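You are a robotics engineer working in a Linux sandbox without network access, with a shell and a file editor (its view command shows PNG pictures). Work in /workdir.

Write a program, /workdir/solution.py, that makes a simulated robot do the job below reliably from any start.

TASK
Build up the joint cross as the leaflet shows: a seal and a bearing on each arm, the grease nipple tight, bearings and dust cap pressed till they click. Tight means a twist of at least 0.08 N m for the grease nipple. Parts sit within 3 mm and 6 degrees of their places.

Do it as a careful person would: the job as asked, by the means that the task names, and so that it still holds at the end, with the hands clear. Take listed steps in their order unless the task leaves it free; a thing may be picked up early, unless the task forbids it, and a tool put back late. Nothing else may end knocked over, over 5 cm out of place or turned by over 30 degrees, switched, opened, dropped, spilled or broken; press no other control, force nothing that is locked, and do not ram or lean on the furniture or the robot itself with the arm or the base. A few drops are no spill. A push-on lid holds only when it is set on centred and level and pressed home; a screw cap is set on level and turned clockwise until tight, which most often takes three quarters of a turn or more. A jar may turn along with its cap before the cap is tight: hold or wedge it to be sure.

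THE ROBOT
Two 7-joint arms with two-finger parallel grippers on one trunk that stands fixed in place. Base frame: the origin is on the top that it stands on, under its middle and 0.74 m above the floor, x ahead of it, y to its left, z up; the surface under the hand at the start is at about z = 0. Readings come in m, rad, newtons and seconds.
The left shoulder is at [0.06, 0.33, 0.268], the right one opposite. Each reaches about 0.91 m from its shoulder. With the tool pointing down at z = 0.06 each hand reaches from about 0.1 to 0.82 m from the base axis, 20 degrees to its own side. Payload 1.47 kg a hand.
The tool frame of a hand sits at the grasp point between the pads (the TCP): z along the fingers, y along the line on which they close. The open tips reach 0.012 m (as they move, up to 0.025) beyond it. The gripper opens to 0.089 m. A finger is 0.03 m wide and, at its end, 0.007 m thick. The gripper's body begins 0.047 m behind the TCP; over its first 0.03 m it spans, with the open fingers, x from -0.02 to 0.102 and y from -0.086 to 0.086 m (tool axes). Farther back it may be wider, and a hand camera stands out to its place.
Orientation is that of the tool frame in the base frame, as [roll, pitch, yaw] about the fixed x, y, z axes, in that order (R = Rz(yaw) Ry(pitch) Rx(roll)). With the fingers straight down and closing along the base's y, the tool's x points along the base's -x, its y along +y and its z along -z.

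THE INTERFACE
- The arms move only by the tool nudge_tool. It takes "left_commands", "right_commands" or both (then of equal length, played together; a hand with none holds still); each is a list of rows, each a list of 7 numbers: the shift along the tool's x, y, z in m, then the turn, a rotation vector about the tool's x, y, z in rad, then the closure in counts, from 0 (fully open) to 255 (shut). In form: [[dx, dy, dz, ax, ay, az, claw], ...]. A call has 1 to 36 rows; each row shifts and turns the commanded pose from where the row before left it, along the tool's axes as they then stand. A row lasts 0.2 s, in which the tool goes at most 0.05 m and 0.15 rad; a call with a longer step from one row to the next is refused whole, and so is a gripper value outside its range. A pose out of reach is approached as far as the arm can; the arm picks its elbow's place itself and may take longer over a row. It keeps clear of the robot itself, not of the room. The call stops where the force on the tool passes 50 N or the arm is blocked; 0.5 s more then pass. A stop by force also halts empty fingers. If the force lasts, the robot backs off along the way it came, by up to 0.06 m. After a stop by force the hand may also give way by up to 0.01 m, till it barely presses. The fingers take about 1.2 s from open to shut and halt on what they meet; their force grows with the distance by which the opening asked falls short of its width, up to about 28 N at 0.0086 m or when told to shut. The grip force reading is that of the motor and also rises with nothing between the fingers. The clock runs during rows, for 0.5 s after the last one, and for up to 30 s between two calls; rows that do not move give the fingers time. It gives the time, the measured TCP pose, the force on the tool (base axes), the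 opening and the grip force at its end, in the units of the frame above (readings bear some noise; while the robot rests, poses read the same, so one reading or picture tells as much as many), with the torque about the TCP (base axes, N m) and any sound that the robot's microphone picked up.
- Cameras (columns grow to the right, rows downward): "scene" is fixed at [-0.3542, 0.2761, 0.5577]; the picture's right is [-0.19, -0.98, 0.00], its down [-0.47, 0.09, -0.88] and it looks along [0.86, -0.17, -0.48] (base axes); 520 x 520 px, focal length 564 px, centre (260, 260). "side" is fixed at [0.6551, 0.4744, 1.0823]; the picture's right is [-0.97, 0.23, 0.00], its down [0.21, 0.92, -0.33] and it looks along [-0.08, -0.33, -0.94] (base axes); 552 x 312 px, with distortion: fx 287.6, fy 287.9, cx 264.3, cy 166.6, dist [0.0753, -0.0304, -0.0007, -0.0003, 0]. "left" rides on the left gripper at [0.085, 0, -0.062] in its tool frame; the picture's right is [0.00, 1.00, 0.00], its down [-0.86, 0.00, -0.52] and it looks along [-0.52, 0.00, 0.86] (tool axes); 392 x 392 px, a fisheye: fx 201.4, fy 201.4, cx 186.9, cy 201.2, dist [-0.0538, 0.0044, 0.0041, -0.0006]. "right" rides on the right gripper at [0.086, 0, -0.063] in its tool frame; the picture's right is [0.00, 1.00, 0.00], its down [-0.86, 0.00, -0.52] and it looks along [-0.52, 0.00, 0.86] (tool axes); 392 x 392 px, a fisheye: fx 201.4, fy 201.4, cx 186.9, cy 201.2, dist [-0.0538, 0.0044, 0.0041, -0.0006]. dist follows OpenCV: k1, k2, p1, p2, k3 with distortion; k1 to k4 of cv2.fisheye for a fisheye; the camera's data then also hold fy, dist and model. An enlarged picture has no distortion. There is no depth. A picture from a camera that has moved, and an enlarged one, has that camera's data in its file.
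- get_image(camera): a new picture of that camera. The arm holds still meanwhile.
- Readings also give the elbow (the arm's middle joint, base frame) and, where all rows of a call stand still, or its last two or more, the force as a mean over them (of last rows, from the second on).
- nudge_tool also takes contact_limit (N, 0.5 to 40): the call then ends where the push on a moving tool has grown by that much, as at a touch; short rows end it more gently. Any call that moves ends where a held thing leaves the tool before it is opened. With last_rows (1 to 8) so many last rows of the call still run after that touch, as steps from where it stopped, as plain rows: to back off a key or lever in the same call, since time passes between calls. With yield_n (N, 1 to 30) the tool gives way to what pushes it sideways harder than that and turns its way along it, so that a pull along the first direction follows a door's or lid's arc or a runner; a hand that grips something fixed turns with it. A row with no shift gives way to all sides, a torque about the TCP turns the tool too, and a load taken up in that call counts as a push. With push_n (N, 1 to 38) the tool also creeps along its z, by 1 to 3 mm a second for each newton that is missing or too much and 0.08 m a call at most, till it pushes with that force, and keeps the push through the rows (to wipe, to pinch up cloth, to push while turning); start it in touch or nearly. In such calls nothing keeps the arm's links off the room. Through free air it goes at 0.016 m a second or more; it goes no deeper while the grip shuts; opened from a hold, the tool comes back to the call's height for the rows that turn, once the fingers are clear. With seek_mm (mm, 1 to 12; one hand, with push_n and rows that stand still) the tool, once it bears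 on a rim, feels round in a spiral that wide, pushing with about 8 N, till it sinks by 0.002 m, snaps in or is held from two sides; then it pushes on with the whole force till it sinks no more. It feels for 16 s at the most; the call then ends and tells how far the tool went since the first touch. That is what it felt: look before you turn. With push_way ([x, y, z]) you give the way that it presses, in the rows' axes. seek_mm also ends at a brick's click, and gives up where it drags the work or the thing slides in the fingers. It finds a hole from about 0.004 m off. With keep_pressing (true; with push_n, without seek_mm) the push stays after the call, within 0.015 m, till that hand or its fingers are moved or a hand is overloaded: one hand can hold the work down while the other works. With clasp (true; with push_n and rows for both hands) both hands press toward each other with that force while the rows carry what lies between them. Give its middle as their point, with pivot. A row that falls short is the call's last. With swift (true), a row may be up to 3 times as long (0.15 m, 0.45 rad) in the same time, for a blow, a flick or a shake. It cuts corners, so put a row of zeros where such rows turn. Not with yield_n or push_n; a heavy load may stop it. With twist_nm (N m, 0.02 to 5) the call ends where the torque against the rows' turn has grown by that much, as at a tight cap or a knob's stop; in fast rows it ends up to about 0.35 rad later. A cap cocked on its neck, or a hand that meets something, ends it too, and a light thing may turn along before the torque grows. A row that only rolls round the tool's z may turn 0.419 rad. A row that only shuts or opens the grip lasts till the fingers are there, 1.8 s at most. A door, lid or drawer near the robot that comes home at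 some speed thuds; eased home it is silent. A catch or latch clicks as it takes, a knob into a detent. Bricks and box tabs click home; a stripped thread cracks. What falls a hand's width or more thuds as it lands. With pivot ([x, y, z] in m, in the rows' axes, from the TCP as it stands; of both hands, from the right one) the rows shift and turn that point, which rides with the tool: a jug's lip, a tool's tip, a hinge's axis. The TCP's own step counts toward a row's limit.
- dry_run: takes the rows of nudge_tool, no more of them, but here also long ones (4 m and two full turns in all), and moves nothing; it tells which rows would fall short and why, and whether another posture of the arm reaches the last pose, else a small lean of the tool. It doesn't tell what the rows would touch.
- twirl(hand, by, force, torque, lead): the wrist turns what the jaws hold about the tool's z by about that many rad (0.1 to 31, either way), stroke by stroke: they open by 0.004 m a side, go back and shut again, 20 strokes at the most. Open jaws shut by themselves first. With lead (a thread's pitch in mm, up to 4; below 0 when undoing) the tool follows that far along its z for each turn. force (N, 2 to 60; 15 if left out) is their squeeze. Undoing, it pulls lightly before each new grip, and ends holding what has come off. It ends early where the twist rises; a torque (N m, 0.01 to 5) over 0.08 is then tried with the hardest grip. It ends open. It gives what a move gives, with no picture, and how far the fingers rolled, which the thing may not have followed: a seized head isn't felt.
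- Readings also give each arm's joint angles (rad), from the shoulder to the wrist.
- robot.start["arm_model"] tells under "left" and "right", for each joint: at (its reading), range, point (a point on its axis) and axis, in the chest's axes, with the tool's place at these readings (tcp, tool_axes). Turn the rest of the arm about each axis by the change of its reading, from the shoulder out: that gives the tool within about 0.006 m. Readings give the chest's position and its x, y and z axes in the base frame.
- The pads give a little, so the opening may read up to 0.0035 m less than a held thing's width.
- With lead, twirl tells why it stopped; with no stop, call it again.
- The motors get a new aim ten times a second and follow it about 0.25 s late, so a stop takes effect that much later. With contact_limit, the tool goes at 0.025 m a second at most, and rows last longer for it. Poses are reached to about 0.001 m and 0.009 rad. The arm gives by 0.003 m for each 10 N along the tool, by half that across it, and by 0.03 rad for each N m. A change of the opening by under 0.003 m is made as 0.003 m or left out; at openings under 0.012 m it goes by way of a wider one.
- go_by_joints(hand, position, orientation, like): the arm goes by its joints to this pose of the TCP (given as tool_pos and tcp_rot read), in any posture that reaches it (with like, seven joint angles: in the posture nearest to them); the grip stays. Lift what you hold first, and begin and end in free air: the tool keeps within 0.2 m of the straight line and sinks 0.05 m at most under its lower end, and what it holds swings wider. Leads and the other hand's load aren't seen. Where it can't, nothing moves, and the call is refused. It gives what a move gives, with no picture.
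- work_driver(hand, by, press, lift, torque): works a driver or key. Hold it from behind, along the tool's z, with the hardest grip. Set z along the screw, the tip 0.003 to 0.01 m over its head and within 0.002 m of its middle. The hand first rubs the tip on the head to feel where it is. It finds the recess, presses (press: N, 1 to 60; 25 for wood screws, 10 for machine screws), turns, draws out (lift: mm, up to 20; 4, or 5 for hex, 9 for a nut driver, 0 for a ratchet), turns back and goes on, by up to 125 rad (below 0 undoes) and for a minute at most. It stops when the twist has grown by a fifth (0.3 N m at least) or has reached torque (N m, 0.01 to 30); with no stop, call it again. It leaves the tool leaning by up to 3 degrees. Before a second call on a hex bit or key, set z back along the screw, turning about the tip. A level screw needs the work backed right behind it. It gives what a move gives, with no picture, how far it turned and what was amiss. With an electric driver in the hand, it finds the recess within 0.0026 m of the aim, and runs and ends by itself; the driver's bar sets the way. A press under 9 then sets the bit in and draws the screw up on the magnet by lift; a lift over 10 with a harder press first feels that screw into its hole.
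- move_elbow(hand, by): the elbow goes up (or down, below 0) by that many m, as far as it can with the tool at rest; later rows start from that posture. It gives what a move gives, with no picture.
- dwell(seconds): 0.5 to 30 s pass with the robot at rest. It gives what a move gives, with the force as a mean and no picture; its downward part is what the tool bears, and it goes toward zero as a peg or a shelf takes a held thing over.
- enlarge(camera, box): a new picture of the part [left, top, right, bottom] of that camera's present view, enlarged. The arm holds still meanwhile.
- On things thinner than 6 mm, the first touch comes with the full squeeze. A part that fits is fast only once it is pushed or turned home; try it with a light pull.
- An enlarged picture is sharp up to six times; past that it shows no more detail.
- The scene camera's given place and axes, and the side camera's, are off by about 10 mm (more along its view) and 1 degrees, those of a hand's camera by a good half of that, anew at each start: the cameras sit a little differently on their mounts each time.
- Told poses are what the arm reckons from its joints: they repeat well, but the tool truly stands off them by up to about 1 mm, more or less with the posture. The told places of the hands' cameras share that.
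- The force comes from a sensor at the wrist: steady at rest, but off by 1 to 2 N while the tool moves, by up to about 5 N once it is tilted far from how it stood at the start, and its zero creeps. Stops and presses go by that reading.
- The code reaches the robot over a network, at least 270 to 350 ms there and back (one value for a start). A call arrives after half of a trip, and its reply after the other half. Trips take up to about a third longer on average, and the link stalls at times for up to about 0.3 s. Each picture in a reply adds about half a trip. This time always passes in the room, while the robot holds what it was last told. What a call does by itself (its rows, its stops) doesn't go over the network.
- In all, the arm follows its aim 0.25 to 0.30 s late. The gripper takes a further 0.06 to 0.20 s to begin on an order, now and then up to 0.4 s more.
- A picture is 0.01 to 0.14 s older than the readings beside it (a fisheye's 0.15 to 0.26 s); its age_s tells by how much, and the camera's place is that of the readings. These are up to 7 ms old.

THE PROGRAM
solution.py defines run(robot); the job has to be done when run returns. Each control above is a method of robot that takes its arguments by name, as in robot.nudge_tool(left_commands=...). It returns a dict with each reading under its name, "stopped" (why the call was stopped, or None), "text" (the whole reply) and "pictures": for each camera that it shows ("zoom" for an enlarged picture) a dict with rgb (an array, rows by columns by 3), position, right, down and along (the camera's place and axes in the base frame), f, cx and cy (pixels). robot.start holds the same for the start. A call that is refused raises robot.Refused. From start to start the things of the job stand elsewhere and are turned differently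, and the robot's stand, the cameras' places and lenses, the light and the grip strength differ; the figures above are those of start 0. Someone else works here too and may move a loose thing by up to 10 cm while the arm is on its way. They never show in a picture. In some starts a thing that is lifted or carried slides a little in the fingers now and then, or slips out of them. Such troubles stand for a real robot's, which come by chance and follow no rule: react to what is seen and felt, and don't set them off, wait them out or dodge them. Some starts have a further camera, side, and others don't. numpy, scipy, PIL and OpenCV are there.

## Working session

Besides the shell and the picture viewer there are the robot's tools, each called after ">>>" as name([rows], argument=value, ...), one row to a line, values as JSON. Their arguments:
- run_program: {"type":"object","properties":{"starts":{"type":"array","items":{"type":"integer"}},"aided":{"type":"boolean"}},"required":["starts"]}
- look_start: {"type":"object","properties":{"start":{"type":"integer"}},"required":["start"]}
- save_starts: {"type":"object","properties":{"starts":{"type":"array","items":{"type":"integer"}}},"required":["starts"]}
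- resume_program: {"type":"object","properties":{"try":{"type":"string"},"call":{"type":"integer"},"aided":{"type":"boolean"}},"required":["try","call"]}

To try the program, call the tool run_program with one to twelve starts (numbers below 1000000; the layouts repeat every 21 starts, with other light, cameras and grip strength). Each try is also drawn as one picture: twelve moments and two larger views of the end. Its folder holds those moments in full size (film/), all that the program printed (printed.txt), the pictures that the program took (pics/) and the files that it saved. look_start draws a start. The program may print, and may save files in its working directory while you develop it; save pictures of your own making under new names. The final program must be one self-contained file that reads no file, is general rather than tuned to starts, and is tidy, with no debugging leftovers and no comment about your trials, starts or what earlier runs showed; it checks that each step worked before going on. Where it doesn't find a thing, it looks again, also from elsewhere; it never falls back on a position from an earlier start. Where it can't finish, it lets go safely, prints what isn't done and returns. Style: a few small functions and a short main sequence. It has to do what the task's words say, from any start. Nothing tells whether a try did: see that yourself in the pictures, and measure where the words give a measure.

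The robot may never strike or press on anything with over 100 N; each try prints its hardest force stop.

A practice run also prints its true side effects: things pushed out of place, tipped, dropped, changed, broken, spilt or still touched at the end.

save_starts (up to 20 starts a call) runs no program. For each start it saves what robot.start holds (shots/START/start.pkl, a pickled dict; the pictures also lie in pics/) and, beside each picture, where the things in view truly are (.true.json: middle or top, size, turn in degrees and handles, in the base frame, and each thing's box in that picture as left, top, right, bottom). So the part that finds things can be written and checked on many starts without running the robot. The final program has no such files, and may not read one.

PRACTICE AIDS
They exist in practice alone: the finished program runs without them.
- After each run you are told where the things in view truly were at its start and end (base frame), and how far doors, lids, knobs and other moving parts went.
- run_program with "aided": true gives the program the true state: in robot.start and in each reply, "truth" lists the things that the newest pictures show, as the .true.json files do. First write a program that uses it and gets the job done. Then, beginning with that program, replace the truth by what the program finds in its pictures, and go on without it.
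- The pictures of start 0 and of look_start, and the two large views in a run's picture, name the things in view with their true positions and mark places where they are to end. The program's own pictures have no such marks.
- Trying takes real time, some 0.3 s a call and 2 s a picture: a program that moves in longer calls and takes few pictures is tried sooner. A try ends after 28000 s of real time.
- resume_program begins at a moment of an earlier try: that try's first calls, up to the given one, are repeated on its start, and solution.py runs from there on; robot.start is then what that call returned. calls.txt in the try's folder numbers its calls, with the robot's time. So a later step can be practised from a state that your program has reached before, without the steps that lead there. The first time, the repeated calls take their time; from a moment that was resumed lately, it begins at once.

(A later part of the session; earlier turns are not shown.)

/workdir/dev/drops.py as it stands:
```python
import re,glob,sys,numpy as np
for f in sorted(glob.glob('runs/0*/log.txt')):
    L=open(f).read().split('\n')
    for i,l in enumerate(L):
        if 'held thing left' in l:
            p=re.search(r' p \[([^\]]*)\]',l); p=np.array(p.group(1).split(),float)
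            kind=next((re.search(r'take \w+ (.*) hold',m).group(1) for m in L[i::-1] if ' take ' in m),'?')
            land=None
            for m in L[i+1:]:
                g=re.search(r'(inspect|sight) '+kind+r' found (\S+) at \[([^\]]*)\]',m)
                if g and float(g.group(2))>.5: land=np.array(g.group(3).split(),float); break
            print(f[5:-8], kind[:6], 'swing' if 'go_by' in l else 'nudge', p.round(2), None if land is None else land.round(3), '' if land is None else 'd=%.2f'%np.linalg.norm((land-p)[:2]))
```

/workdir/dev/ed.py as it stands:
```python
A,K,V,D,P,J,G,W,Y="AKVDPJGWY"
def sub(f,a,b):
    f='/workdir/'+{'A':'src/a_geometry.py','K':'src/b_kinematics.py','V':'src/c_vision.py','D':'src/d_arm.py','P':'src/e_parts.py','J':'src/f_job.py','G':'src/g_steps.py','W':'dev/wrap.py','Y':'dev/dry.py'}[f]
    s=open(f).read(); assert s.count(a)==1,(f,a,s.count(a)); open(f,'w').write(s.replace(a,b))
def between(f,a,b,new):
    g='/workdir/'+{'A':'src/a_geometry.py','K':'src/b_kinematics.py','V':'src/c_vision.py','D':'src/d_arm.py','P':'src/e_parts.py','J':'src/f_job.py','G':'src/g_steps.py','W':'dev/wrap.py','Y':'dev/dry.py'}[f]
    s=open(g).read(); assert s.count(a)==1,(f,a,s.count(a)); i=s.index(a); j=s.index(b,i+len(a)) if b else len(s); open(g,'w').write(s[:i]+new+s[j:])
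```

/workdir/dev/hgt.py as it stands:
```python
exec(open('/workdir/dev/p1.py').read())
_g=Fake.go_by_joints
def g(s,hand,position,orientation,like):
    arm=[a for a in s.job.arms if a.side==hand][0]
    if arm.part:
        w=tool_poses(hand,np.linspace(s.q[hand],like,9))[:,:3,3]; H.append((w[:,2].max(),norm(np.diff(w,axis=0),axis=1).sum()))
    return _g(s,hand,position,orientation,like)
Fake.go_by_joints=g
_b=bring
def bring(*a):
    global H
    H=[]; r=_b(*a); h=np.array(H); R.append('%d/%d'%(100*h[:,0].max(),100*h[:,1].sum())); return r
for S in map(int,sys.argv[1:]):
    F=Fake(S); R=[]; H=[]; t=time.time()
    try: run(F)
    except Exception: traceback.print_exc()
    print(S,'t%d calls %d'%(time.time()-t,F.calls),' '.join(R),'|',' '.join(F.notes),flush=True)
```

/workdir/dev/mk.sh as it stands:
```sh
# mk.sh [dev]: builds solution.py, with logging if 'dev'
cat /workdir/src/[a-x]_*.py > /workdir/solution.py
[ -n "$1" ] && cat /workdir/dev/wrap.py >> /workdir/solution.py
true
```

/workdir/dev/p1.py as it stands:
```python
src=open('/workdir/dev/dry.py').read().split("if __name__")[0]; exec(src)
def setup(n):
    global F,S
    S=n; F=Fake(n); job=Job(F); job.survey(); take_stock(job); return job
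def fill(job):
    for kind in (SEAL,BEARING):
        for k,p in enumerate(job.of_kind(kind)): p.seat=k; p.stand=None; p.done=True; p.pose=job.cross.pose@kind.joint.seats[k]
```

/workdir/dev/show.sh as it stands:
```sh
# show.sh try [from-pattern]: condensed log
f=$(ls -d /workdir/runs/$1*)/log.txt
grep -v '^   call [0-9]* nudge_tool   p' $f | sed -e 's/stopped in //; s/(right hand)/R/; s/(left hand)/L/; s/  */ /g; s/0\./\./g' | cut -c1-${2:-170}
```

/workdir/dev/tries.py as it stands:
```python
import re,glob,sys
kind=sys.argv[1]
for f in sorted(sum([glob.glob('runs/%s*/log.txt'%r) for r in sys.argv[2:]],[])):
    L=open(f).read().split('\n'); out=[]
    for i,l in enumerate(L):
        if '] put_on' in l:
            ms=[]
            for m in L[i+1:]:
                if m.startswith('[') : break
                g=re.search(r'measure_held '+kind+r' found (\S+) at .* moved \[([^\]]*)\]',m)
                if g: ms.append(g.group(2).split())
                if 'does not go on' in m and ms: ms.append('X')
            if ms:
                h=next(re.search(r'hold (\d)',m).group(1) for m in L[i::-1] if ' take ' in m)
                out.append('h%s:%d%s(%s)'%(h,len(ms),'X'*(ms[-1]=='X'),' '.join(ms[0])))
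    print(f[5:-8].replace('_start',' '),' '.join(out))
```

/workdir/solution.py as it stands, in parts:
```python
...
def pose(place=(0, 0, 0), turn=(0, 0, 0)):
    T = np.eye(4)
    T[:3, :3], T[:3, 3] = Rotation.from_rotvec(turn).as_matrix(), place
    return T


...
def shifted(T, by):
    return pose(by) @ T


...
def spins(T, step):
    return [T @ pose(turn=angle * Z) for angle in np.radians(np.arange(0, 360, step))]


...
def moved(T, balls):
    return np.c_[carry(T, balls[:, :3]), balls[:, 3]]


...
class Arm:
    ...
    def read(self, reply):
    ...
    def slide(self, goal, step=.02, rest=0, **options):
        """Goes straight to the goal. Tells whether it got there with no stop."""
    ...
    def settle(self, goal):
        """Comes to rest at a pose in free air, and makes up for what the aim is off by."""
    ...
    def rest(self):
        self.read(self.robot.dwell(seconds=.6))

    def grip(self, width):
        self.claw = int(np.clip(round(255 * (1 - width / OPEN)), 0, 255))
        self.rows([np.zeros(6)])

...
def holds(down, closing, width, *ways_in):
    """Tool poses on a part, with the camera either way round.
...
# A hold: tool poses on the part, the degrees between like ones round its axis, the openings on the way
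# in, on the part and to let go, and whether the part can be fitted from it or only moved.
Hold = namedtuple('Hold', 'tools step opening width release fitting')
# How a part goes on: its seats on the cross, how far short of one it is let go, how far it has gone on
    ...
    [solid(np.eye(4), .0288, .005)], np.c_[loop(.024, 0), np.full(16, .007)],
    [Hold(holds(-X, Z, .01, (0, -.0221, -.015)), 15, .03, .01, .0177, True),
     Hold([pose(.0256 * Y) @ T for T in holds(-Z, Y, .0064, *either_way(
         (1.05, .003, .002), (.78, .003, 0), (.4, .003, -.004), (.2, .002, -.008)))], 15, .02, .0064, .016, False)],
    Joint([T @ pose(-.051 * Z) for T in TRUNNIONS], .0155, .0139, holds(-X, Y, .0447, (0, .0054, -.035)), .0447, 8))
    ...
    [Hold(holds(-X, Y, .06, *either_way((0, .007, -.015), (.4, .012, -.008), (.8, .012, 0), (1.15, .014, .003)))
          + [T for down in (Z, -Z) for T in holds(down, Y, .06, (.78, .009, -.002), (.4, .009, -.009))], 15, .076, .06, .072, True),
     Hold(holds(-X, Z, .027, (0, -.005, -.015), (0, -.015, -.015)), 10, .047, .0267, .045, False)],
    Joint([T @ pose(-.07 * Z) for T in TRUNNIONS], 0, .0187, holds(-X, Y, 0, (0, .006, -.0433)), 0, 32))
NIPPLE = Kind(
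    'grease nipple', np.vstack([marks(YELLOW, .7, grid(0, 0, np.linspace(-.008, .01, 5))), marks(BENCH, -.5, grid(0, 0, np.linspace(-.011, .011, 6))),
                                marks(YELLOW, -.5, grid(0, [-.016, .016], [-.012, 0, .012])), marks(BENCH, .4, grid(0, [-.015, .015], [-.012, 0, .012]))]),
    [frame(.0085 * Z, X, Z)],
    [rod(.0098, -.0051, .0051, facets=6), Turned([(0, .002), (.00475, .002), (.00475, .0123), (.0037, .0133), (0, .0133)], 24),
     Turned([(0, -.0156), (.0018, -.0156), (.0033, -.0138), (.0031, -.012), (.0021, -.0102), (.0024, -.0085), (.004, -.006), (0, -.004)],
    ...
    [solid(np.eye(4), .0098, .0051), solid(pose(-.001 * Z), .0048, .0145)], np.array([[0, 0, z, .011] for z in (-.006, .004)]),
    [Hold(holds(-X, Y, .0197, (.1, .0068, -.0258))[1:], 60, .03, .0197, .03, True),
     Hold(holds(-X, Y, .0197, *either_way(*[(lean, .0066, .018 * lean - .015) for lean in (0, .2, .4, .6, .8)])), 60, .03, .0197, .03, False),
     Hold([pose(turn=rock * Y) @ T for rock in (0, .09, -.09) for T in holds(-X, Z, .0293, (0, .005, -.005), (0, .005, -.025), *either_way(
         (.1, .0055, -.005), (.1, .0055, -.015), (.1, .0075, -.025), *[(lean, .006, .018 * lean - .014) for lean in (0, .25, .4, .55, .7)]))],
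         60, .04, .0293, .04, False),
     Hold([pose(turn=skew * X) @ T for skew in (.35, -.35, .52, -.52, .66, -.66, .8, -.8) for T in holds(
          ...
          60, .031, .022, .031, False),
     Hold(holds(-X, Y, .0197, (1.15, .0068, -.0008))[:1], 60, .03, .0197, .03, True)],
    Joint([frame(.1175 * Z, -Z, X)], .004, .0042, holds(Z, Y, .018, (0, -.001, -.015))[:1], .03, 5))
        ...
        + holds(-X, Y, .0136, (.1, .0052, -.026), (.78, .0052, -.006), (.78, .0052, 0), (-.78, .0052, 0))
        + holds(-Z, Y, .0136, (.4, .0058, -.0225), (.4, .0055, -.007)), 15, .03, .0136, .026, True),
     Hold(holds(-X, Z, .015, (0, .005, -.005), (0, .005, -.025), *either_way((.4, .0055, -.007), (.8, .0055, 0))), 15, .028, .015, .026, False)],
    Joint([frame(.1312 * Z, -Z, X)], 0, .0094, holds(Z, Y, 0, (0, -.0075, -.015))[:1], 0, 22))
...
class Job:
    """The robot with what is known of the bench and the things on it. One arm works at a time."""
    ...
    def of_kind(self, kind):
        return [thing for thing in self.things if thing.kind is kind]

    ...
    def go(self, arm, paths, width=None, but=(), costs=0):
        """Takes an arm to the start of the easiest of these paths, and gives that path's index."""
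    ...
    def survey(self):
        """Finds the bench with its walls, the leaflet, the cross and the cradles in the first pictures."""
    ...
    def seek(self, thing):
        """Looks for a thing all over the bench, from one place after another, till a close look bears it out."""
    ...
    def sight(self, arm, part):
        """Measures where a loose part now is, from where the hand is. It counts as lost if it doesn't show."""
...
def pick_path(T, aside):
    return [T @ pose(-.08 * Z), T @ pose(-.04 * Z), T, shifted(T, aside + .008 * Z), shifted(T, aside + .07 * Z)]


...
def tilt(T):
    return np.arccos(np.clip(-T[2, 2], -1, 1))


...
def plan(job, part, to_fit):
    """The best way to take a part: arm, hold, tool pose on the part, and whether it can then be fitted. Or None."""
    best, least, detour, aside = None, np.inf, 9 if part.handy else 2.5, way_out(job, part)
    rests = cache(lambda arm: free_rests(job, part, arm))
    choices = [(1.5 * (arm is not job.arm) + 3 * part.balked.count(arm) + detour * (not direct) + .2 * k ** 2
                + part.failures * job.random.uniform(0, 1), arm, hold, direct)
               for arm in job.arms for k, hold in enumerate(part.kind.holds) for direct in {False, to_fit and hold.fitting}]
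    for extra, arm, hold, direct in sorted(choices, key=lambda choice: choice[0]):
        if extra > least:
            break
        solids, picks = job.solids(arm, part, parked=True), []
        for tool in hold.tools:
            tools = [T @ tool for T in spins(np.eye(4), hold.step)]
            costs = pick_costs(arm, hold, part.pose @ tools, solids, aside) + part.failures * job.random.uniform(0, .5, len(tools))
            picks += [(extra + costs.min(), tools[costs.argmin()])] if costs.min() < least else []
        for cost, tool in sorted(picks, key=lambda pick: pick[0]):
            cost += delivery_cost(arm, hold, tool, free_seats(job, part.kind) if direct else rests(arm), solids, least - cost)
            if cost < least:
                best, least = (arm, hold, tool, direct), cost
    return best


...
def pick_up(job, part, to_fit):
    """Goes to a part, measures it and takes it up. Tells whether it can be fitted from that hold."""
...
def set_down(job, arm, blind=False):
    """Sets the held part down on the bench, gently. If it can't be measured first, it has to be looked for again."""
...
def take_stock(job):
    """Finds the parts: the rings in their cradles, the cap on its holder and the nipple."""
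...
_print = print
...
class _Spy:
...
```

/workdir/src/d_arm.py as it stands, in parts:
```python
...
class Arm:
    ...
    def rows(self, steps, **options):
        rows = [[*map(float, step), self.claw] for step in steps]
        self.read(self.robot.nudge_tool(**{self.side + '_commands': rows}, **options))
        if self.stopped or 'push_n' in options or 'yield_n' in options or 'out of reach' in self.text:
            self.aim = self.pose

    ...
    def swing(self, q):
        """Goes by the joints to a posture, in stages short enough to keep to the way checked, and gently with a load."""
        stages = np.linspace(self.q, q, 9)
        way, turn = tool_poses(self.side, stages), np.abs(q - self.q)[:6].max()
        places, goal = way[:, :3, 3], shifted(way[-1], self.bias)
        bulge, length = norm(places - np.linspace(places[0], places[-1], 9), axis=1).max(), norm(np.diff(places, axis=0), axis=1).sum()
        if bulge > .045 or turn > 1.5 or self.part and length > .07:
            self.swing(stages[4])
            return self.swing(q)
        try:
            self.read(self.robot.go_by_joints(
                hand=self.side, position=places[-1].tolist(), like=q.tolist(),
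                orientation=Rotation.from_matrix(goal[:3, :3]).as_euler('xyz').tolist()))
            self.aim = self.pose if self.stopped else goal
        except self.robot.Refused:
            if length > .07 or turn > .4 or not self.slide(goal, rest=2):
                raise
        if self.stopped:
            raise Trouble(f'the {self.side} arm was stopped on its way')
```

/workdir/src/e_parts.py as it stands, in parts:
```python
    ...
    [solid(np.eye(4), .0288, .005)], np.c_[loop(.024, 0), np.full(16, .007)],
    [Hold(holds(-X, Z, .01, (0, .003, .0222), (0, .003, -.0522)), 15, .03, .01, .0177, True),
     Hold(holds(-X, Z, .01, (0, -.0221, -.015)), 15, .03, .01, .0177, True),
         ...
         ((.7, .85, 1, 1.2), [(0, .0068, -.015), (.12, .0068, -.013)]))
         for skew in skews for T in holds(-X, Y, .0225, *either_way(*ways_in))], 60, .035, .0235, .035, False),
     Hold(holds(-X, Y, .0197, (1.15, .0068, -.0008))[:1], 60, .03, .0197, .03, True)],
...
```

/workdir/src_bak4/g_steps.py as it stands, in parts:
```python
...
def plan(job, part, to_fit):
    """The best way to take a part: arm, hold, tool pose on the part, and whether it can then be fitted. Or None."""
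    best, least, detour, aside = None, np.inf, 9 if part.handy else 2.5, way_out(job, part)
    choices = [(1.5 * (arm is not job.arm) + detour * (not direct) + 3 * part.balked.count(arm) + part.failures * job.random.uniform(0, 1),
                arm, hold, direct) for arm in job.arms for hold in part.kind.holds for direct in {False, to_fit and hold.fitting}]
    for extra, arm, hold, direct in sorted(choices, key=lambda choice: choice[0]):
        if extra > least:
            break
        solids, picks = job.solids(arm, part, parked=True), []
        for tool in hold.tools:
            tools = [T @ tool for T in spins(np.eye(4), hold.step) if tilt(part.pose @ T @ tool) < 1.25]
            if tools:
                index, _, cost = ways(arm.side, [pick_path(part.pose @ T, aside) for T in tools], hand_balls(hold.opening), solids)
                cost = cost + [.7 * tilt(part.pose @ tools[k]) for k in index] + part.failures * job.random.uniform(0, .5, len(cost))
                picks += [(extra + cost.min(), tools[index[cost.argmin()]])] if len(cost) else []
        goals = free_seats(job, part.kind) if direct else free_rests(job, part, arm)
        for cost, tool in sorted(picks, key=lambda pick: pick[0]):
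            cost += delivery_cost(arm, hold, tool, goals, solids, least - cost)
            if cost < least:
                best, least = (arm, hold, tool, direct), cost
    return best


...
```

```bash
cd /workdir; export OMP_NUM_THREADS=1; cat > /tmp/e4.py <<'E'
exec(open('/workdir/dev/ed.py').read())
sub(P,"""# in, on the part and to let go, and whether the part can be fitted from it or only moved.
Hold = namedtuple('Hold', 'tools step opening width release fitting')""","""# in, on the part and to let go, whether the part can be fitted from it or only moved, and its drawback.
Hold = namedtuple('Hold', 'tools step opening width release fitting cost')""")
sub(P,"-.0522)), 15, .03, .01, .0177, True),","-.0522)), 15, .03, .01, .0177, True, 0),")
sub(P,"-.015)), 15, .03, .01, .0177, True),","-.015)), 15, .03, .01, .0177, True, 1.5),")
sub(P,"15, .02, .0064, .016, False)","15, .02, .0064, .016, False, .2)")
sub(P,".076, .06, .072, True)",".076, .06, .072, True, 0)")
sub(P,".0267, .045, False)",".0267, .045, False, .2)")
sub(P,"[1:], 60, .03, .0197, .03, True)","[1:], 60, .03, .0197, .03, True, 0)")
sub(P,"60, .03, .0197, .03, False)","60, .03, .0197, .03, False, .2)")
sub(P,".0293, .04, False)",".0293, .04, False, .8)")
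sub(P,".0235, .035, False)",".0235, .035, False, 2.4)")
sub(P,"[:1], 60, .03, .0197, .03, True)","[:1], 60, .03, .0197, .03, True, 3.2)")
sub(P,".0136, .026, True)",".0136, .026, True, 0)")
sub(P,".015, .026, False)",".015, .026, False, .2)")
sub(G,"+ .2 * k ** 2\n","+ hold.cost\n")
sub(G,"for k, hold in enumerate(part.kind.holds) for direct","for hold in part.kind.holds for direct")
E
python3 /tmp/e4.py; (python3 dev/hgt.py 0 9 4 12 > /tmp/h1 2>&1 &  python3 dev/hgt.py 3 11 20 2 > /tmp/h2 2>&1; wait); cat /tmp/h1 /tmp/h2 | cut -c1-260
cat > dev/x_skew.py <<'E'


def run(robot):
    robot = _Spy(robot); job = Job(robot); job.survey(); take_stock(job)
    n = job.of_kind(NIPPLE)[0]; pick_up(job, n, False); set_down(job, job.arm); arm = job.arm
    out = open('x.txt', 'w'); hold = NIPPLE.holds[3]
    rng = np.random.default_rng(int(abs(robot.start['left_tool_pos'][2]) * 1e5))
    for k in [106, 110, 242, 72, 68, 103, 102, 34, 238, 204][rng.integers(2)::2] + list(rng.permutation(len(hold.tools))[:17]):
        try:
            if n.pose is None: job.seek(n)
            if norm(n.pose[:2, 3] - job.cross.pose[:2, 3]) < .15: pick_up(job, n, False); set_down(job, job.arm)
            tools = [T @ hold.tools[k] for T in spins(np.eye(4), 60)]; tool = min(tools, key=lambda t: tilt(n.pose @ t) - 9 * (abs((n.pose @ t)[2, 1]) < .1))
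            job.go(arm, [pick_path(n.pose @ tool, 0 * Z)], hold.opening, but=[n]); arm.grip(hold.opening); arm.rest(); job.sight(arm, n)
            P0 = n.pose; above, _, there, _, lifted = pick_path(n.pose @ tool, 0 * Z)
            arm.settle(above); ok = arm.slide(there, step=.005, rest=2, contact_limit=10); arm.grip(0); w1 = arm.width
            arm.slide(shifted(there, .03 * Z), step=.008, rest=2); w2 = arm.width
            arm.slide(shifted(there, .001 * Z), step=.008, rest=2); arm.grip(hold.opening); arm.slide(above, step=.01, rest=3)
            job.sight(arm, n); t = hold.tools[k]
            _print(k, 'skew %.2f tilt %d' % (np.arctan2(t[2, 1], t[1, 1]) % np.pi, np.degrees(tilt(there))), 'x %.1f' % (1000 * (inv(there) @ P0)[0, 3]), ok, 'w', w1, w2, n.pose is not None and (1000 * (n.pose - P0)[:2, 3]).round(), file=out, flush=True)
        except Trouble as e: _print(k, e, file=out, flush=True)
E
sh dev/mk.sh dev; cat dev/x_skew.py >> solution.py
```

```text
0 t22 calls 486 15/9 16/17 20/59 20/66 16/28 15/21 20/55 13/34 15/16 10/14 17/32 19/27 | Ls0/0>0 Ls0/0>0 Ls0/0>0 Ls0/45>0 Lb0/0>0 Lb0/15>15 Lb0/15>0 Lb1/40>0 Lb0/0>0 Lg2/5>5 Lg0/5>84 twirl36 Ld0/0>0
9 t21 calls 497 15/39 15/16 16/26 19/52 21/66 19/29 15/18 19/54 14/77 21/43 17/31 20/22 | Lg2/0>0 Ls0/0>0 Ls0/0>0 Ls0/15>0 Ls0/59>0 Lb0/0>0 Lb0/0>15 Lb0/30>0 Lb1/59>0 Lb0/0>0 Lg0/5>84 twirl36 Ld0/22>22
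4 t17 calls 494 14/37 15/8 16/29 22/51 23/74 15/16 15/21 19/61 17/65 21/30 20/23 | Rg2/22>22 Rs0/0>0 Rs0/0>0 Rs0/0>0 Ls0/0>0 Lb0/0>0 Lb0/0>0 Lb0/0>14 Lb0/27>22 Rg0/5>84 twirl36 Rd0/22>22
12 t20 calls 468 18/28 19/51 21/64 18/49 17/34 15/26 15/37 18/81 20/30 19/28 | Rs0/29>0 Rs0/0>0 Rs0/0>30 Rs0/15 OUT>15 Rb0/0>0 Rb0/0>0 Rb0/0>30 Rb0/0>29 Rg0/5>84 twirl36 Rd0/0>0
the right arm cannot make way
the right arm cannot make way
the right arm cannot make way
3 t102 calls 557 24/59 16/18 20/41 19/45 21/71 16/30 15/23 15/38 41/224 18/56 20/31 | Rg2/0>0 Rs0/0>0 Rs0/0>0 Rs0/45>0 Ls0/30>0 Lb0/0>0 Lb0/0>0 Lb0/0>15 Lb0/47>52 Lg0/5>84 twirl36 Ld0/0>0
11 t19 calls 473 9/14 24/24 15/18 20/47 21/67 15/24 15/16 15/38 21/73 18/35 20/29 | Rg1/0>0 Rs0/0>0 Rs0/0>0 Rs0/0>0 Rs0/15>44 Rb0/45>45 Rb0/0>0 Rb0/0>0 Rb0/0>14 Rg0/5>84 twirl36 Rd0/34>34
20 t18 calls 490 21/28 15/22 19/65 19/72 15/11 16/39 19/49 18/80 10/34 19/27 20/21 | Ls0/0>0 Ls0/30>0 Ls0/29>0 Ls0/0>0 Lb0/0>0 Lb0/14>0 Lb0/0>0 Lb0/0>0 Lg3/22>22 Lg0/5>84 twirl36 Ld0/22>22
2 t18 calls 494 17/51 18/33 19/16 18/42 20/71 18/30 15/22 22/61 19/50 18/30 20/24 | Rg2/0>0 Rs0/0>0 Rs0/0>0 Rs0/14>15 Ls0/30>0 Lb0/0>0 Lb0/0>15 Lb0/14>0 Lb0/30>0 Lg0/5>84 twirl36 Ld0/22>22
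```

>>> run_program(starts=[11,12], aided=false)

```text
start 11: the program ran to its end; ended at 615 s after 336 calls; force stops 0; side effects: none; picture: runs/035_start11/film.png
truly, at the start (base frame, m): red seal middle [0.424, -0.035, 0.037], turned -28.0 degrees; red seal middle [0.513, -0.081, 0.037], turned -28.0 degrees; red seal middle [0.171, -0.158, 0.037], turned 11.0 degrees; red seal middle [0.269, -0.139, 0.037], turned 11.0 degrees; needle bearing middle [0.459, 0.032, 0.038], turned -28.0 degrees; needle bearing middle [0.547, -0.015, 0.038], turned -28.0 degrees; needle bearing middle [0.157, -0.084, 0.038], turned 11.0 degrees; needle bearing middle [0.255, -0.065, 0.038], turned 11.0 degrees; grease nipple middle [0.559, -0.162, 0.009], turned 84.0 degrees; yellow dust cap middle [0.891, -0.239, 0.034], turned 104.0 degrees; bearing cradle middle [0.487, -0.023, 0.008], turned -28.0 degrees; bearing cradle middle [0.212, -0.109, 0.008], turned 11.0 degrees; leaflet middle [0.573, 0.312, 0.133], turned 4.0 degrees
truly, at the end (base frame, m): red seal middle [0.424, -0.035, 0.037], turned -28.0 degrees; red seal middle [0.513, -0.081, 0.037], turned -28.0 degrees; red seal middle [0.171, -0.158, 0.037], turned 11.0 degrees; red seal middle [0.269, -0.139, 0.037], turned 11.0 degrees; needle bearing middle [0.459, 0.032, 0.038], turned -28.0 degrees; needle bearing middle [0.547, -0.015, 0.038], turned -28.0 degrees; needle bearing middle [0.157, -0.084, 0.038], turned 11.0 degrees; needle bearing middle [0.255, -0.065, 0.038], turned 11.0 degrees; grease nipple middle [0.552, -0.32, 0.009], turned 22.0 degrees; yellow dust cap middle [0.891, -0.239, 0.034], turned 104.0 degrees; bearing cradle middle [0.487, -0.023, 0.008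], turned -28.0 degrees; nipple holder middle [0.868, -0.244, 0.017], turned 14.0 degrees; bearing cradle middle [0.212, -0.109, 0.008], turned 11.0 degrees; leaflet middle [0.573, 0.312, 0.133], turned 4.0 degrees

start 12: the program ran to its end; ended at 575 s after 311 calls; force stops 0; side effects: none; picture: runs/035_start12/film.png
truly, at the start (base frame, m): red seal middle [0.114, -0.067, 0.037], turned -76.0 degrees; red seal middle [0.139, -0.163, 0.037], turned -76.0 degrees; red seal middle [0.117, 0.216, 0.037], turned -100.0 degrees; red seal middle [0.1, 0.118, 0.037], turned -100.0 degrees; needle bearing middle [0.187, -0.048, 0.038], turned -76.0 degrees; needle bearing middle [0.212, -0.145, 0.038], turned -76.0 degrees; needle bearing middle [0.191, 0.204, 0.038], turned -100.0 degrees; needle bearing middle [0.174, 0.105, 0.038], turned -100.0 degrees; grease nipple middle [0.262, -0.527, 0.009], turned 70.0 degrees; yellow dust cap middle [0.329, -0.582, 0.034], turned -1.0 degrees; leaflet middle [0.606, -0.184, 0.133], turned -90.0 degrees; bearing cradle middle [0.166, -0.105, 0.008], turned -76.0 degrees; nipple holder middle [0.329, -0.558, 0.017], turned -91.0 degrees; bearing cradle middle [0.148, 0.16, 0.008], turned -100.0 degrees
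truly, at the end (base frame, m): red seal middle [0.114, -0.067, 0.037], turned -76.0 degrees; red seal middle [0.139, -0.163, 0.037], turned -76.0 degrees; red seal middle [0.117, 0.216, 0.037], turned -100.0 degrees; red seal middle [0.1, 0.118, 0.037], turned -100.0 degrees; needle bearing middle [0.187, -0.048, 0.038], turned -76.0 degrees; needle bearing middle [0.212, -0.145, 0.038], turned -76.0 degrees; needle bearing middle [0.191, 0.204, 0.038], turned -100.0 degrees; needle bearing middle [0.174, 0.105, 0.038], turned -100.0 degrees; grease nipple middle [0.524, -0.547, 0.009], turned 80.0 degrees; yellow dust cap middle [0.329, -0.582, 0.034], turned -1.0 degrees; nipple holder middle [0.329, -0.558, 0.017], turned -91.0 degrees; leaflet middle [0.606, -0.184, 0.133], turned -90.0 degrees
```

```bash
cd /workdir; cat runs/035_start1[12]/x.txt | sed -e 's/  */ /g; s/0\./\./g'; grep -A14 -m1 set_down runs/035_start11/log.txt | head -3; sed -n 40,62p runs/035_start11/calls.txt | tr '\n' ';' | sed 's/go_by_joints/G/g; s/nudge_tool/N/g'
```

```text
110 the right arm finds no way
72 the right arm finds no way
103 skew .55 tilt 31 x 9.3 True w .0224 .0224 [. 1.]
34 skew .25 tilt 48 x -1.2 True w .0217 .0217 [-. .]
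204 skew 2.74 tilt 31 x 9.3 True w .022 .022 [. 1.]
110 the right arm finds no way
89 skew .55 tilt 6 x -9.2 True w .0224 .0224 [-. .]
83 skew .55 tilt 6 x -2.7 True w .0224 .0224 [ 1. -.]
207 the right arm finds no way
95 skew .55 tilt 14 x 9.4 True w .0224 .0224 [ 16. -1.]
123 skew .85 tilt 6 x 1.3 True w .0224 .0224 [ 1. -.]
2 skew .25 tilt 0 x -.0 True w .0217 .0217 [-. -.]
229 skew 2.59 tilt 14 x 3.6 True w .0224 .0224 [. .]
167 skew 2.89 tilt 31 x -9.3 True w .0201 .0201 [-1. -1.]
85 skew .55 tilt 6 x 2.7 True w .0224 .0224 [-1. .]
49 skew .40 tilt 6 x 9.2 True w .022 .022 [. .]
26 skew .25 tilt 31 x -9.3 True w .0201 .0201 [-1. 1.]
209 skew 2.74 tilt 40 x -9.9 True w .022 .022 [-1. .]
267 skew 2.14 tilt 6 x 1.3 True w .0224 .0224 [-. -1.]
262 skew 2.29 tilt 6 x 1.3 True w .0224 .022 [-1. -.]
117 skew .70 tilt 6 x 1.3 True w .022 .022 [ 1. -.]
28 skew .25 tilt 31 x 9.3 True w .0217 .0217 [-1. -1.]
106 the right arm finds no way
242 skew 2.59 tilt 31 x 9.3 True w .0225 .0225 [ . -1.]
68 the right arm finds no way
102 skew .55 tilt 31 x -9.3 True w .0225 .0225 [ . -.]
238 skew 2.59 tilt 22 x 7.7 True w .0225 .0225 [-. -1.]
248 the right arm finds no way
144 skew 2.89 tilt 6 x 2.7 True w .0216 .0216 [ . -1.]
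249 the right arm finds no way
4 skew .25 tilt 0 x 1.0 True w .0216 .0216 [1. .]
151 skew 2.89 tilt 6 x -9.2 True w .0216 .0216 [. .]
72 the right arm finds no way
149 skew 2.89 tilt 6 x 9.2 True w .0216 .0216 [. .]
31 the right arm finds no way
57 skew .40 tilt 14 x 9.4 True w .0221 .0221 [-. -.]
85 skew .55 tilt 6 x 2.7 True w .0225 .0225 [-. -1.]
45 skew .40 tilt 6 x -2.7 True w .0221 .0221 [. .]
214 skew 2.59 tilt 0 x -1.0 True w .0225 .0225 [ . -1.]
217 skew 2.59 tilt 0 x .0 True w .0225 .0225 [ 1. -1.]
164 skew 2.89 tilt 31 x -9.3 True w .0216 .0216 [-. -.]
79 skew .55 tilt 0 x .0 True w .0225 .0225 [-. .]
86 skew .55 tilt 6 x -9.2 True w .0225 .0225 [ . -.]
146 skew 2.89 tilt 6 x -2.7 True w .0216 .0216 [-. .]
[49 t105] set_down w 0.0198
   #3 measure_held grease nipple found 0.78 at [ 0.5376 -0.3074  0.0387] moved [-0.1  0.1  0.2] turn [ 0.005 -0.001 -0.001] 
   spot grease nipple 1.07 [ 0.539 -0.306  0.008] x [0. 0. 1.] z [ 0.99 -0.1   0.  ]
40 88.5 s dwell;41 88.9 s get_image;42 89.5 s enlarge;43 91.5 s N;44 93.0 s N;45 94.5 s N;46 99.2 s N;47 100.9 s N;48 102.2 s N;49 104.7 s N;50 106.2 s G;51 107.4 s G;52 108.6 s G;53 109.8 s G;54 112.3 s N;55 112.7 s enlarge;56 115.0 s N;57 116.1 s N;58 117.1 s N;59 118.2 s N;60 119.3 s N;61 120.4 s N;62 121.9 s N;
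```

```bash
cd /workdir; python3 - <<'E'
exec(open('/workdir/dev/ed.py').read())
sub(P,".035, .0235, .035",".035, .022, .035")
E
sh dev/mk.sh dev
cat dev/msg.sh
```

```text
# messages of tries
for d in /workdir/runs/$1*; do echo "== $(basename $d): $(grep -v '^   \|^\[' $d/log.txt | uniq -c | sed 's/^ *//; s/^1 //; s/the //g' | tr '\n' ';' | cut -c1-${2:-420})"; done
```

>>> run_program(starts=[75,83,56,59,72,74], aided=false)

```text
start 75: the program ran to its end; ended at 964 s after 507 calls; force stops 0; side effects: none; picture: runs/036_start75/film.png
truly, at the start (base frame, m): red seal middle [0.114, -0.067, 0.037], turned -76.0 degrees; red seal middle [0.139, -0.163, 0.037], turned -76.0 degrees; red seal middle [0.117, 0.216, 0.037], turned -100.0 degrees; red seal middle [0.1, 0.118, 0.037], turned -100.0 degrees; needle bearing middle [0.187, -0.048, 0.038], turned -76.0 degrees; needle bearing middle [0.212, -0.145, 0.038], turned -76.0 degrees; needle bearing middle [0.191, 0.204, 0.038], turned -100.0 degrees; needle bearing middle [0.174, 0.105, 0.038], turned -100.0 degrees; grease nipple middle [0.262, -0.527, 0.009], turned 70.0 degrees; yellow dust cap middle [0.329, -0.582, 0.034], turned -1.0 degrees; leaflet middle [0.606, -0.184, 0.133], turned -90.0 degrees; nipple holder middle [0.329, -0.558, 0.017], turned -91.0 degrees; bearing cradle middle [0.166, -0.105, 0.008], turned -76.0 degrees
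truly, at the end (base frame, m): red seal middle [0.291, -0.366, 0.077], turned -135.0 degrees; red seal middle [0.291, -0.294, 0.077], turned -45.0 degrees; red seal middle [0.219, -0.294, 0.077], turned 45.0 degrees; red seal middle [0.219, -0.366, 0.077], turned 135.0 degrees; needle bearing middle [0.305, -0.28, 0.078], turned -45.0 degrees; needle bearing middle [0.305, -0.38, 0.078], turned -135.0 degrees; needle bearing middle [0.205, -0.38, 0.078], turned 135.0 degrees; needle bearing middle [0.205, -0.28, 0.078], turned 45.0 degrees; grease nipple middle [0.255, -0.33, 0.119], turned -180.0 degrees; yellow dust cap middle [0.255, -0.33, 0.131], turned 45.0 degrees

start 83: the program ran to its end; ended at 1355 s after 719 calls; force stops 0; side effects: none; picture: runs/036_start83/film.png
truly, at the start (base frame, m): red seal middle [0.166, 0.202, 0.037], turned -94.0 degrees; red seal middle [0.16, 0.102, 0.037], turned -94.0 degrees; red seal middle [0.251, 0.46, 0.037], turned -89.0 degrees; red seal middle [0.254, 0.36, 0.037], turned -89.0 degrees; needle bearing middle [0.241, 0.197, 0.038], turned -94.0 degrees; needle bearing middle [0.235, 0.097, 0.038], turned -94.0 degrees; needle bearing middle [0.326, 0.462, 0.038], turned -89.0 degrees; needle bearing middle [0.329, 0.362, 0.038], turned -89.0 degrees; grease nipple middle [0.111, -0.232, 0.009], turned -120.0 degrees; yellow dust cap middle [0.246, -0.274, 0.034], turned -7.0 degrees; leaflet middle [0.523, 0.187, 0.133], turned -82.0 degrees; bearing cradle middle [0.203, 0.149, 0.008], turned -94.0 degrees; bearing cradle middle [0.293, 0.411, 0.008], turned -89.0 degrees
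truly, at the end (base frame, m): red seal middle [0.241, -0.044, 0.077], turned -45.0 degrees; red seal middle [0.241, -0.116, 0.078], turned -135.0 degrees; red seal middle [0.169, -0.044, 0.078], turned 45.0 degrees; red seal middle [0.169, -0.116, 0.078], turned 135.0 degrees; needle bearing middle [0.255, -0.13, 0.078], turned -135.0 degrees; needle bearing middle [0.255, -0.03, 0.078], turned -45.0 degrees; needle bearing middle [0.155, -0.03, 0.078], turned 45.0 degrees; needle bearing middle [0.155, -0.13, 0.078], turned 135.0 degrees; grease nipple middle [0.205, -0.08, 0.119], turned 23.0 degrees; yellow dust cap middle [0.205, -0.08, 0.131], turned 1.0 degrees; gripper finger middle [0.168, -0.905, 0.015], turned 8.0 degrees; gripper finger middle [0.176, -0.84, 0.015], turned 16.0 degrees; gripper finger middle [0.16, -0.97, 0.015], turned 0.0 degrees

start 56: the program ran to its end; ended at 1105 s after 592 calls; force stops 0; side effects: none; picture: runs/036_start56/film.png
truly, at the start (base frame, m): red seal middle [0.17, -0.06, 0.037], turned -105.0 degrees; red seal middle [0.145, -0.157, 0.037], turned -105.0 degrees; red seal middle [0.156, 0.18, 0.037], turned -111.0 degrees; red seal middle [0.12, 0.087, 0.037], turned -111.0 degrees; needle bearing middle [0.243, -0.079, 0.038], turned -105.0 degrees; needle bearing middle [0.218, -0.176, 0.038], turned -105.0 degrees; needle bearing middle [0.226, 0.153, 0.038], turned -111.0 degrees; needle bearing middle [0.19, 0.06, 0.038], turned -111.0 degrees; grease nipple middle [0.261, -0.604, 0.009], turned 121.0 degrees; yellow dust cap middle [0.283, -0.496, 0.034], turned -23.0 degrees; nipple holder middle [0.292, -0.474, 0.017], turned -113.0 degrees; leaflet middle [0.55, -0.067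, 0.133], turned -100.0 degrees; bearing cradle middle [0.196, -0.118, 0.008], turned -105.0 degrees; bearing cradle middle [0.175, 0.119, 0.008], turned -111.0 degrees
truly, at the end (base frame, m): red seal middle [0.291, -0.366, 0.078], turned 45.0 degrees; red seal middle [0.291, -0.294, 0.078], turned -45.0 degrees; red seal middle [0.219, -0.366, 0.077], turned -45.0 degrees; red seal middle [0.219, -0.294, 0.077], turned 45.0 degrees; needle bearing middle [0.305, -0.28, 0.078], turned -45.0 degrees; needle bearing middle [0.305, -0.38, 0.078], turned -135.0 degrees; needle bearing middle [0.205, -0.38, 0.078], turned 135.0 degrees; needle bearing middle [0.205, -0.28, 0.078], turned 45.0 degrees; grease nipple middle [0.255, -0.33, 0.119], turned -176.0 degrees; yellow dust cap middle [0.255, -0.33, 0.131], turned 15.0 degrees

start 59: the program ran to its end; ended at 1018 s after 539 calls; force stops 0; side effects: none; picture: runs/036_start59/film.png
truly, at the start (base frame, m): red seal middle [0.622, 0.187, 0.037], turned -153.0 degrees; red seal middle [0.532, 0.142, 0.037], turned -153.0 degrees; red seal middle [0.889, 0.132, 0.037], turned 169.0 degrees; red seal middle [0.791, 0.151, 0.037], turned 169.0 degrees; needle bearing middle [0.655, 0.12, 0.038], turned -153.0 degrees; needle bearing middle [0.566, 0.075, 0.038], turned -153.0 degrees; needle bearing middle [0.875, 0.058, 0.038], turned 169.0 degrees; needle bearing middle [0.776, 0.078, 0.038], turned 169.0 degrees; grease nipple middle [0.166, -0.003, 0.009], turned -175.0 degrees; yellow dust cap middle [0.184, 0.157, 0.034], turned -91.0 degrees; leaflet middle [0.546, -0.282, 0.133], turned -168.0 degrees; nipple holder middle [0.208, 0.156, 0.017], turned 179.0 degrees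; bearing cradle middle [0.595, 0.129, 0.008], turned -153.0 degrees
truly, at the end (base frame, m): red seal middle [0.406, 0.081, 0.078], turned -45.0 degrees; red seal middle [0.406, 0.009, 0.078], turned -135.0 degrees; red seal middle [0.334, 0.081, 0.077], turned 45.0 degrees; red seal middle [0.334, 0.009, 0.077], turned 135.0 degrees; needle bearing middle [0.42, -0.005, 0.078], turned -135.0 degrees; needle bearing middle [0.32, -0.005, 0.078], turned 135.0 degrees; needle bearing middle [0.32, 0.095, 0.078], turned 45.0 degrees; needle bearing middle [0.42, 0.094, 0.078], turned -45.0 degrees; grease nipple middle [0.37, 0.045, 0.119], turned 8.0 degrees; yellow dust cap middle [0.37, 0.045, 0.131], turned -134.0 degrees; leaflet middle [0.546, -0.282, 0.133], turned -168.0 degrees

start 72: the program ran to its end; ended at 1109 s after 622 calls; force stops 2, the hardest at 62 N; side effects: none; picture: runs/036_start72/film.png
truly, at the start (base frame, m): red seal middle [0.628, 0.109, 0.037], turned 176.0 degrees; red seal middle [0.528, 0.116, 0.037], turned 176.0 degrees; red seal middle [0.876, 0.129, 0.037], turned -168.0 degrees; red seal middle [0.778, 0.109, 0.037], turned -168.0 degrees; needle bearing middle [0.622, 0.034, 0.038], turned 176.0 degrees; needle bearing middle [0.523, 0.041, 0.038], turned 176.0 degrees; needle bearing middle [0.891, 0.056, 0.038], turned -168.0 degrees; needle bearing middle [0.793, 0.035, 0.038], turned -168.0 degrees; grease nipple middle [0.466, -0.04, 0.009], turned 155.0 degrees; yellow dust cap middle [0.199, 0.157, 0.034], turned -119.0 degrees; nipple holder middle [0.22, 0.145, 0.017], turned 151.0 degrees; leaflet middle [0.62, -0.3, 0.133], turned 178.0 degrees; bearing cradle middle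 [0.575, 0.073, 0.008], turned 176.0 degrees
truly, at the end (base frame, m): red seal middle [0.406, 0.081, 0.077], turned -45.0 degrees; red seal middle [0.406, 0.009, 0.078], turned -135.0 degrees; red seal middle [0.334, 0.081, 0.077], turned 45.0 degrees; red seal middle [0.334, 0.009, 0.077], turned 135.0 degrees; needle bearing middle [0.42, -0.005, 0.078], turned -135.0 degrees; needle bearing middle [0.32, -0.005, 0.078], turned 135.0 degrees; needle bearing middle [0.42, 0.094, 0.078], turned -45.0 degrees; needle bearing middle [0.32, 0.095, 0.078], turned 45.0 degrees; grease nipple middle [0.37, 0.045, 0.119], turned -45.0 degrees; yellow dust cap middle [0.37, 0.045, 0.131], turned -169.0 degrees

start 74: the program ran to its end; ended at 1274 s after 728 calls; force stops 0; side effects: none; picture: runs/036_start74/film.png
truly, at the start (base frame, m): red seal middle [0.424, -0.035, 0.037], turned -28.0 degrees; red seal middle [0.513, -0.081, 0.037], turned -28.0 degrees; red seal middle [0.171, -0.158, 0.037], turned 11.0 degrees; red seal middle [0.269, -0.139, 0.037], turned 11.0 degrees; needle bearing middle [0.459, 0.032, 0.038], turned -28.0 degrees; needle bearing middle [0.547, -0.015, 0.038], turned -28.0 degrees; needle bearing middle [0.157, -0.084, 0.038], turned 11.0 degrees; needle bearing middle [0.255, -0.065, 0.038], turned 11.0 degrees; grease nipple middle [0.559, -0.162, 0.009], turned 84.0 degrees; yellow dust cap middle [0.891, -0.239, 0.034], turned 104.0 degrees; bearing cradle middle [0.487, -0.023, 0.008], turned -28.0 degrees; bearing cradle middle [0.212, -0.109, 0.008], turned 11.0 degrees; leaflet middle [0.573, 0.312, 0.133], turned 4.0 degrees
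truly, at the end (base frame, m): red seal middle [0.644, -0.059, 0.077], turned 45.0 degrees; red seal middle [0.644, -0.131, 0.078], turned 135.0 degrees; red seal middle [0.716, -0.059, 0.078], turned -45.0 degrees; red seal middle [0.716, -0.131, 0.078], turned 45.0 degrees; needle bearing middle [0.63, -0.045, 0.078], turned 45.0 degrees; needle bearing middle [0.73, -0.045, 0.078], turned -45.0 degrees; needle bearing middle [0.73, -0.144, 0.078], turned -135.0 degrees; needle bearing middle [0.63, -0.144, 0.078], turned 135.0 degrees; grease nipple middle [0.68, -0.095, 0.119], turned -170.0 degrees; yellow dust cap middle [0.68, -0.095, 0.131], turned 42.0 degrees; leaflet middle [0.573, 0.312, 0.133], turned 4.0 degrees
```

```bash
cd /workdir; sh dev/msg.sh 036 600; python3 dev/drops.py | grep ^036 | sed -e 's/  */ /g; s/0\./\./g'; python3 dev/tries.py 'grease nipple' 036;  python3 dev/tries.py 'seal' 036; sh dev/show.sh 036_start72 200 | grep -B12 -A6 -E "call .* (passed|force on|blocked|overload)" | head -70
```

```text
== 036_start56: 2 seal cannot be carried on;right arm was stopped on its way;END calls 592 t 1105.1 cpu 62;
== 036_start59: END calls 539 t 1017.5 cpu 44;
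== 036_start72: seal does not go on;END calls 622 t 1108.6 cpu 52;
== 036_start74: seal does not go on;3 seal is not in fingers as it should be;dust cap is not home;END calls 728 t 1274.0 cpu 51;
== 036_start75: END calls 507 t 963.8 cpu 45;
== 036_start83: 2 bearing is held wrong way round;left arm was stopped on its way;END calls 719 t 1354.8 cpu 98;
036_start56 seal nudge [ .18 -.02 .11] [ .172 -.058 .037] d=.04
036_start56 seal nudge [ .18 -.02 .1 ] [ .17 -.061 .037] d=.04
036_start56 seal swing [.18 .1 .17] [.185 .096 .037] d=.00
036_start83 grease swing [ .43 -.09 .24] [ .221 -.222 .01 ] d=.25
036 56 h0:1(-0.7 0.1 1.)
036 59 h0:1(-0.9 0. 1.)
036 72 h0:1(-1.1 0.4 0.2)
036 74 h0:1(-0.4 -0.3 1.)
036 75 h0:1(-0.1 -0.3 0.6)
036 83 h0:1(-1.8 -0.1 0.4)
036 56 h0:1(0.3 0.3 -0.) h0:1(0.9 0.3 -0.4) h0:1(-1.1 -0.1 0.4) h0:1(0.5 0.2 0.3)
036 59 h0:1(0.2 0.4 0.2) h0:1(0.4 0. 0.1) h0:1(0.2 0.3 0.5) h0:1(0.9 0.2 2.5)
036 72 h0:1(0.2 -0.1 -1.) h0:1(-0.4 0.6 6.3) h0:1(-0. 0. -0.6) h0:5X(13.3 0.9 8.2) h0:1(-0. 0.3 -0.6)
036 74 h0:1(0.2 -0.5 -1.) h0:5X(4.5 -0.1 5.4) h0:1(0.2 0.2 -0.1) h0:1(0.5 0.1 0.3) h0:1(-0.8 -0.3 0.7) h0:1(-0.3 -0.5 1.4)
036 75 h0:1(0.3 -0.5 1.) h0:1(-0.3 -0.3 1.1) h0:1(0.2 0.1 0.6) h0:1(-0.3 -0.1 1.2)
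036 83 h0:1(-0.2 0.1 0.3) h0:1(-0.4 -0.1 0.6) h0:2(3.5 -0.3 1.6) h0:1(-0.5 0.1 0.2)
[232 t378] mount ==== seal
 spot cradle .66 [.836 .08 . ] x [-.96 -.26 . ] z [. . 1.]
 #25 track cradle found .56 at [.8343 .0795 . ] moved [-.6 -.6 . ] turn [. . .004] 
 #26 track cradle found .56 at [.8343 .0795 . ] moved [-.6 -.6 . ] turn [. . .004] 
 #27 sight seal found .87 at [.875 .1295 .037 ] moved [.2 .4 . ] turn [ . . -.005] 
[238 t387] take left seal hold 0 tilt 45 aside .00 x -.037
[243 t400] put_on w .0099
 #28 measure_held seal found .50 at [.2938 .1028 .0697] moved [13.3 .9 8.2] turn [ .027 -.007 .004] 
 #29 put_on cross found .46 at [.3705 .0455 .0001] moved [.3 .5 .1] turn [. . .] 
 feel short 17.2 felt [-7. 7.3 3.1] torque [.4 .42 .33]
 #30 measure_held seal found .59 at [.3003 .1017 .0717] moved [12.2 .8 7.7] turn [-.018 .007 -.04 ] 
 #31 put_on cross found .45 at [.3705 .0457 .0001] moved [.3 .6 .1] turn [. . .] 
 call 276 nudge_tool row 2 L: the arm was blocked (hand p [.3011 .0993 .1151] F [-2.0, .4, 1.1] w .0099
 feel short 18.0 felt [ 27.9 -1.9 5.4] torque [ .13 -.02 .02]
 #32 measure_held seal found .59 at [.3028 .1092 .0869] moved [ 3.3 -.1 -6.4] turn [-. .018 -.01 ] 
 #33 put_on cross found .63 at [.3704 .0453 . ] moved [.2 .3 . ] turn [. . .] 
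 call 281 nudge_tool row 2 L: passed its limit at 62 N ( p [.3015 .1001 .1149] F [-2.5, .9, 2.8] w .0099
 feel short 18.3 felt [. . .] torque [ .18 -.02 .01]
 #34 measure_held seal found .69 at [.3033 .1061 .0822] moved [ 2.7 -.2 .5] turn [ .001 -.007 -.002] 
 #35 put_on cross found .62 at [.3704 .0456 . ] moved [.3 .5 . ] turn [. . .] 
 call 286 nudge_tool row 2 L: passed its limit at 53 N ( p [.3022 .101 .1151] F [-1.7, .9, 2.3] w .0099
 feel short 18.3 felt [. . .] torque [.1 .02 . ]
the seal does not go on
[287 t459] recover !!!!
[289 t464] set_down w .0099
 #36 measure_held seal found .55 at [ .2316 -.1472 .0616] moved [-1.1 . -2.3] turn [ .001 -.001 -. ] 
[306 t489] mount ==== seal
```

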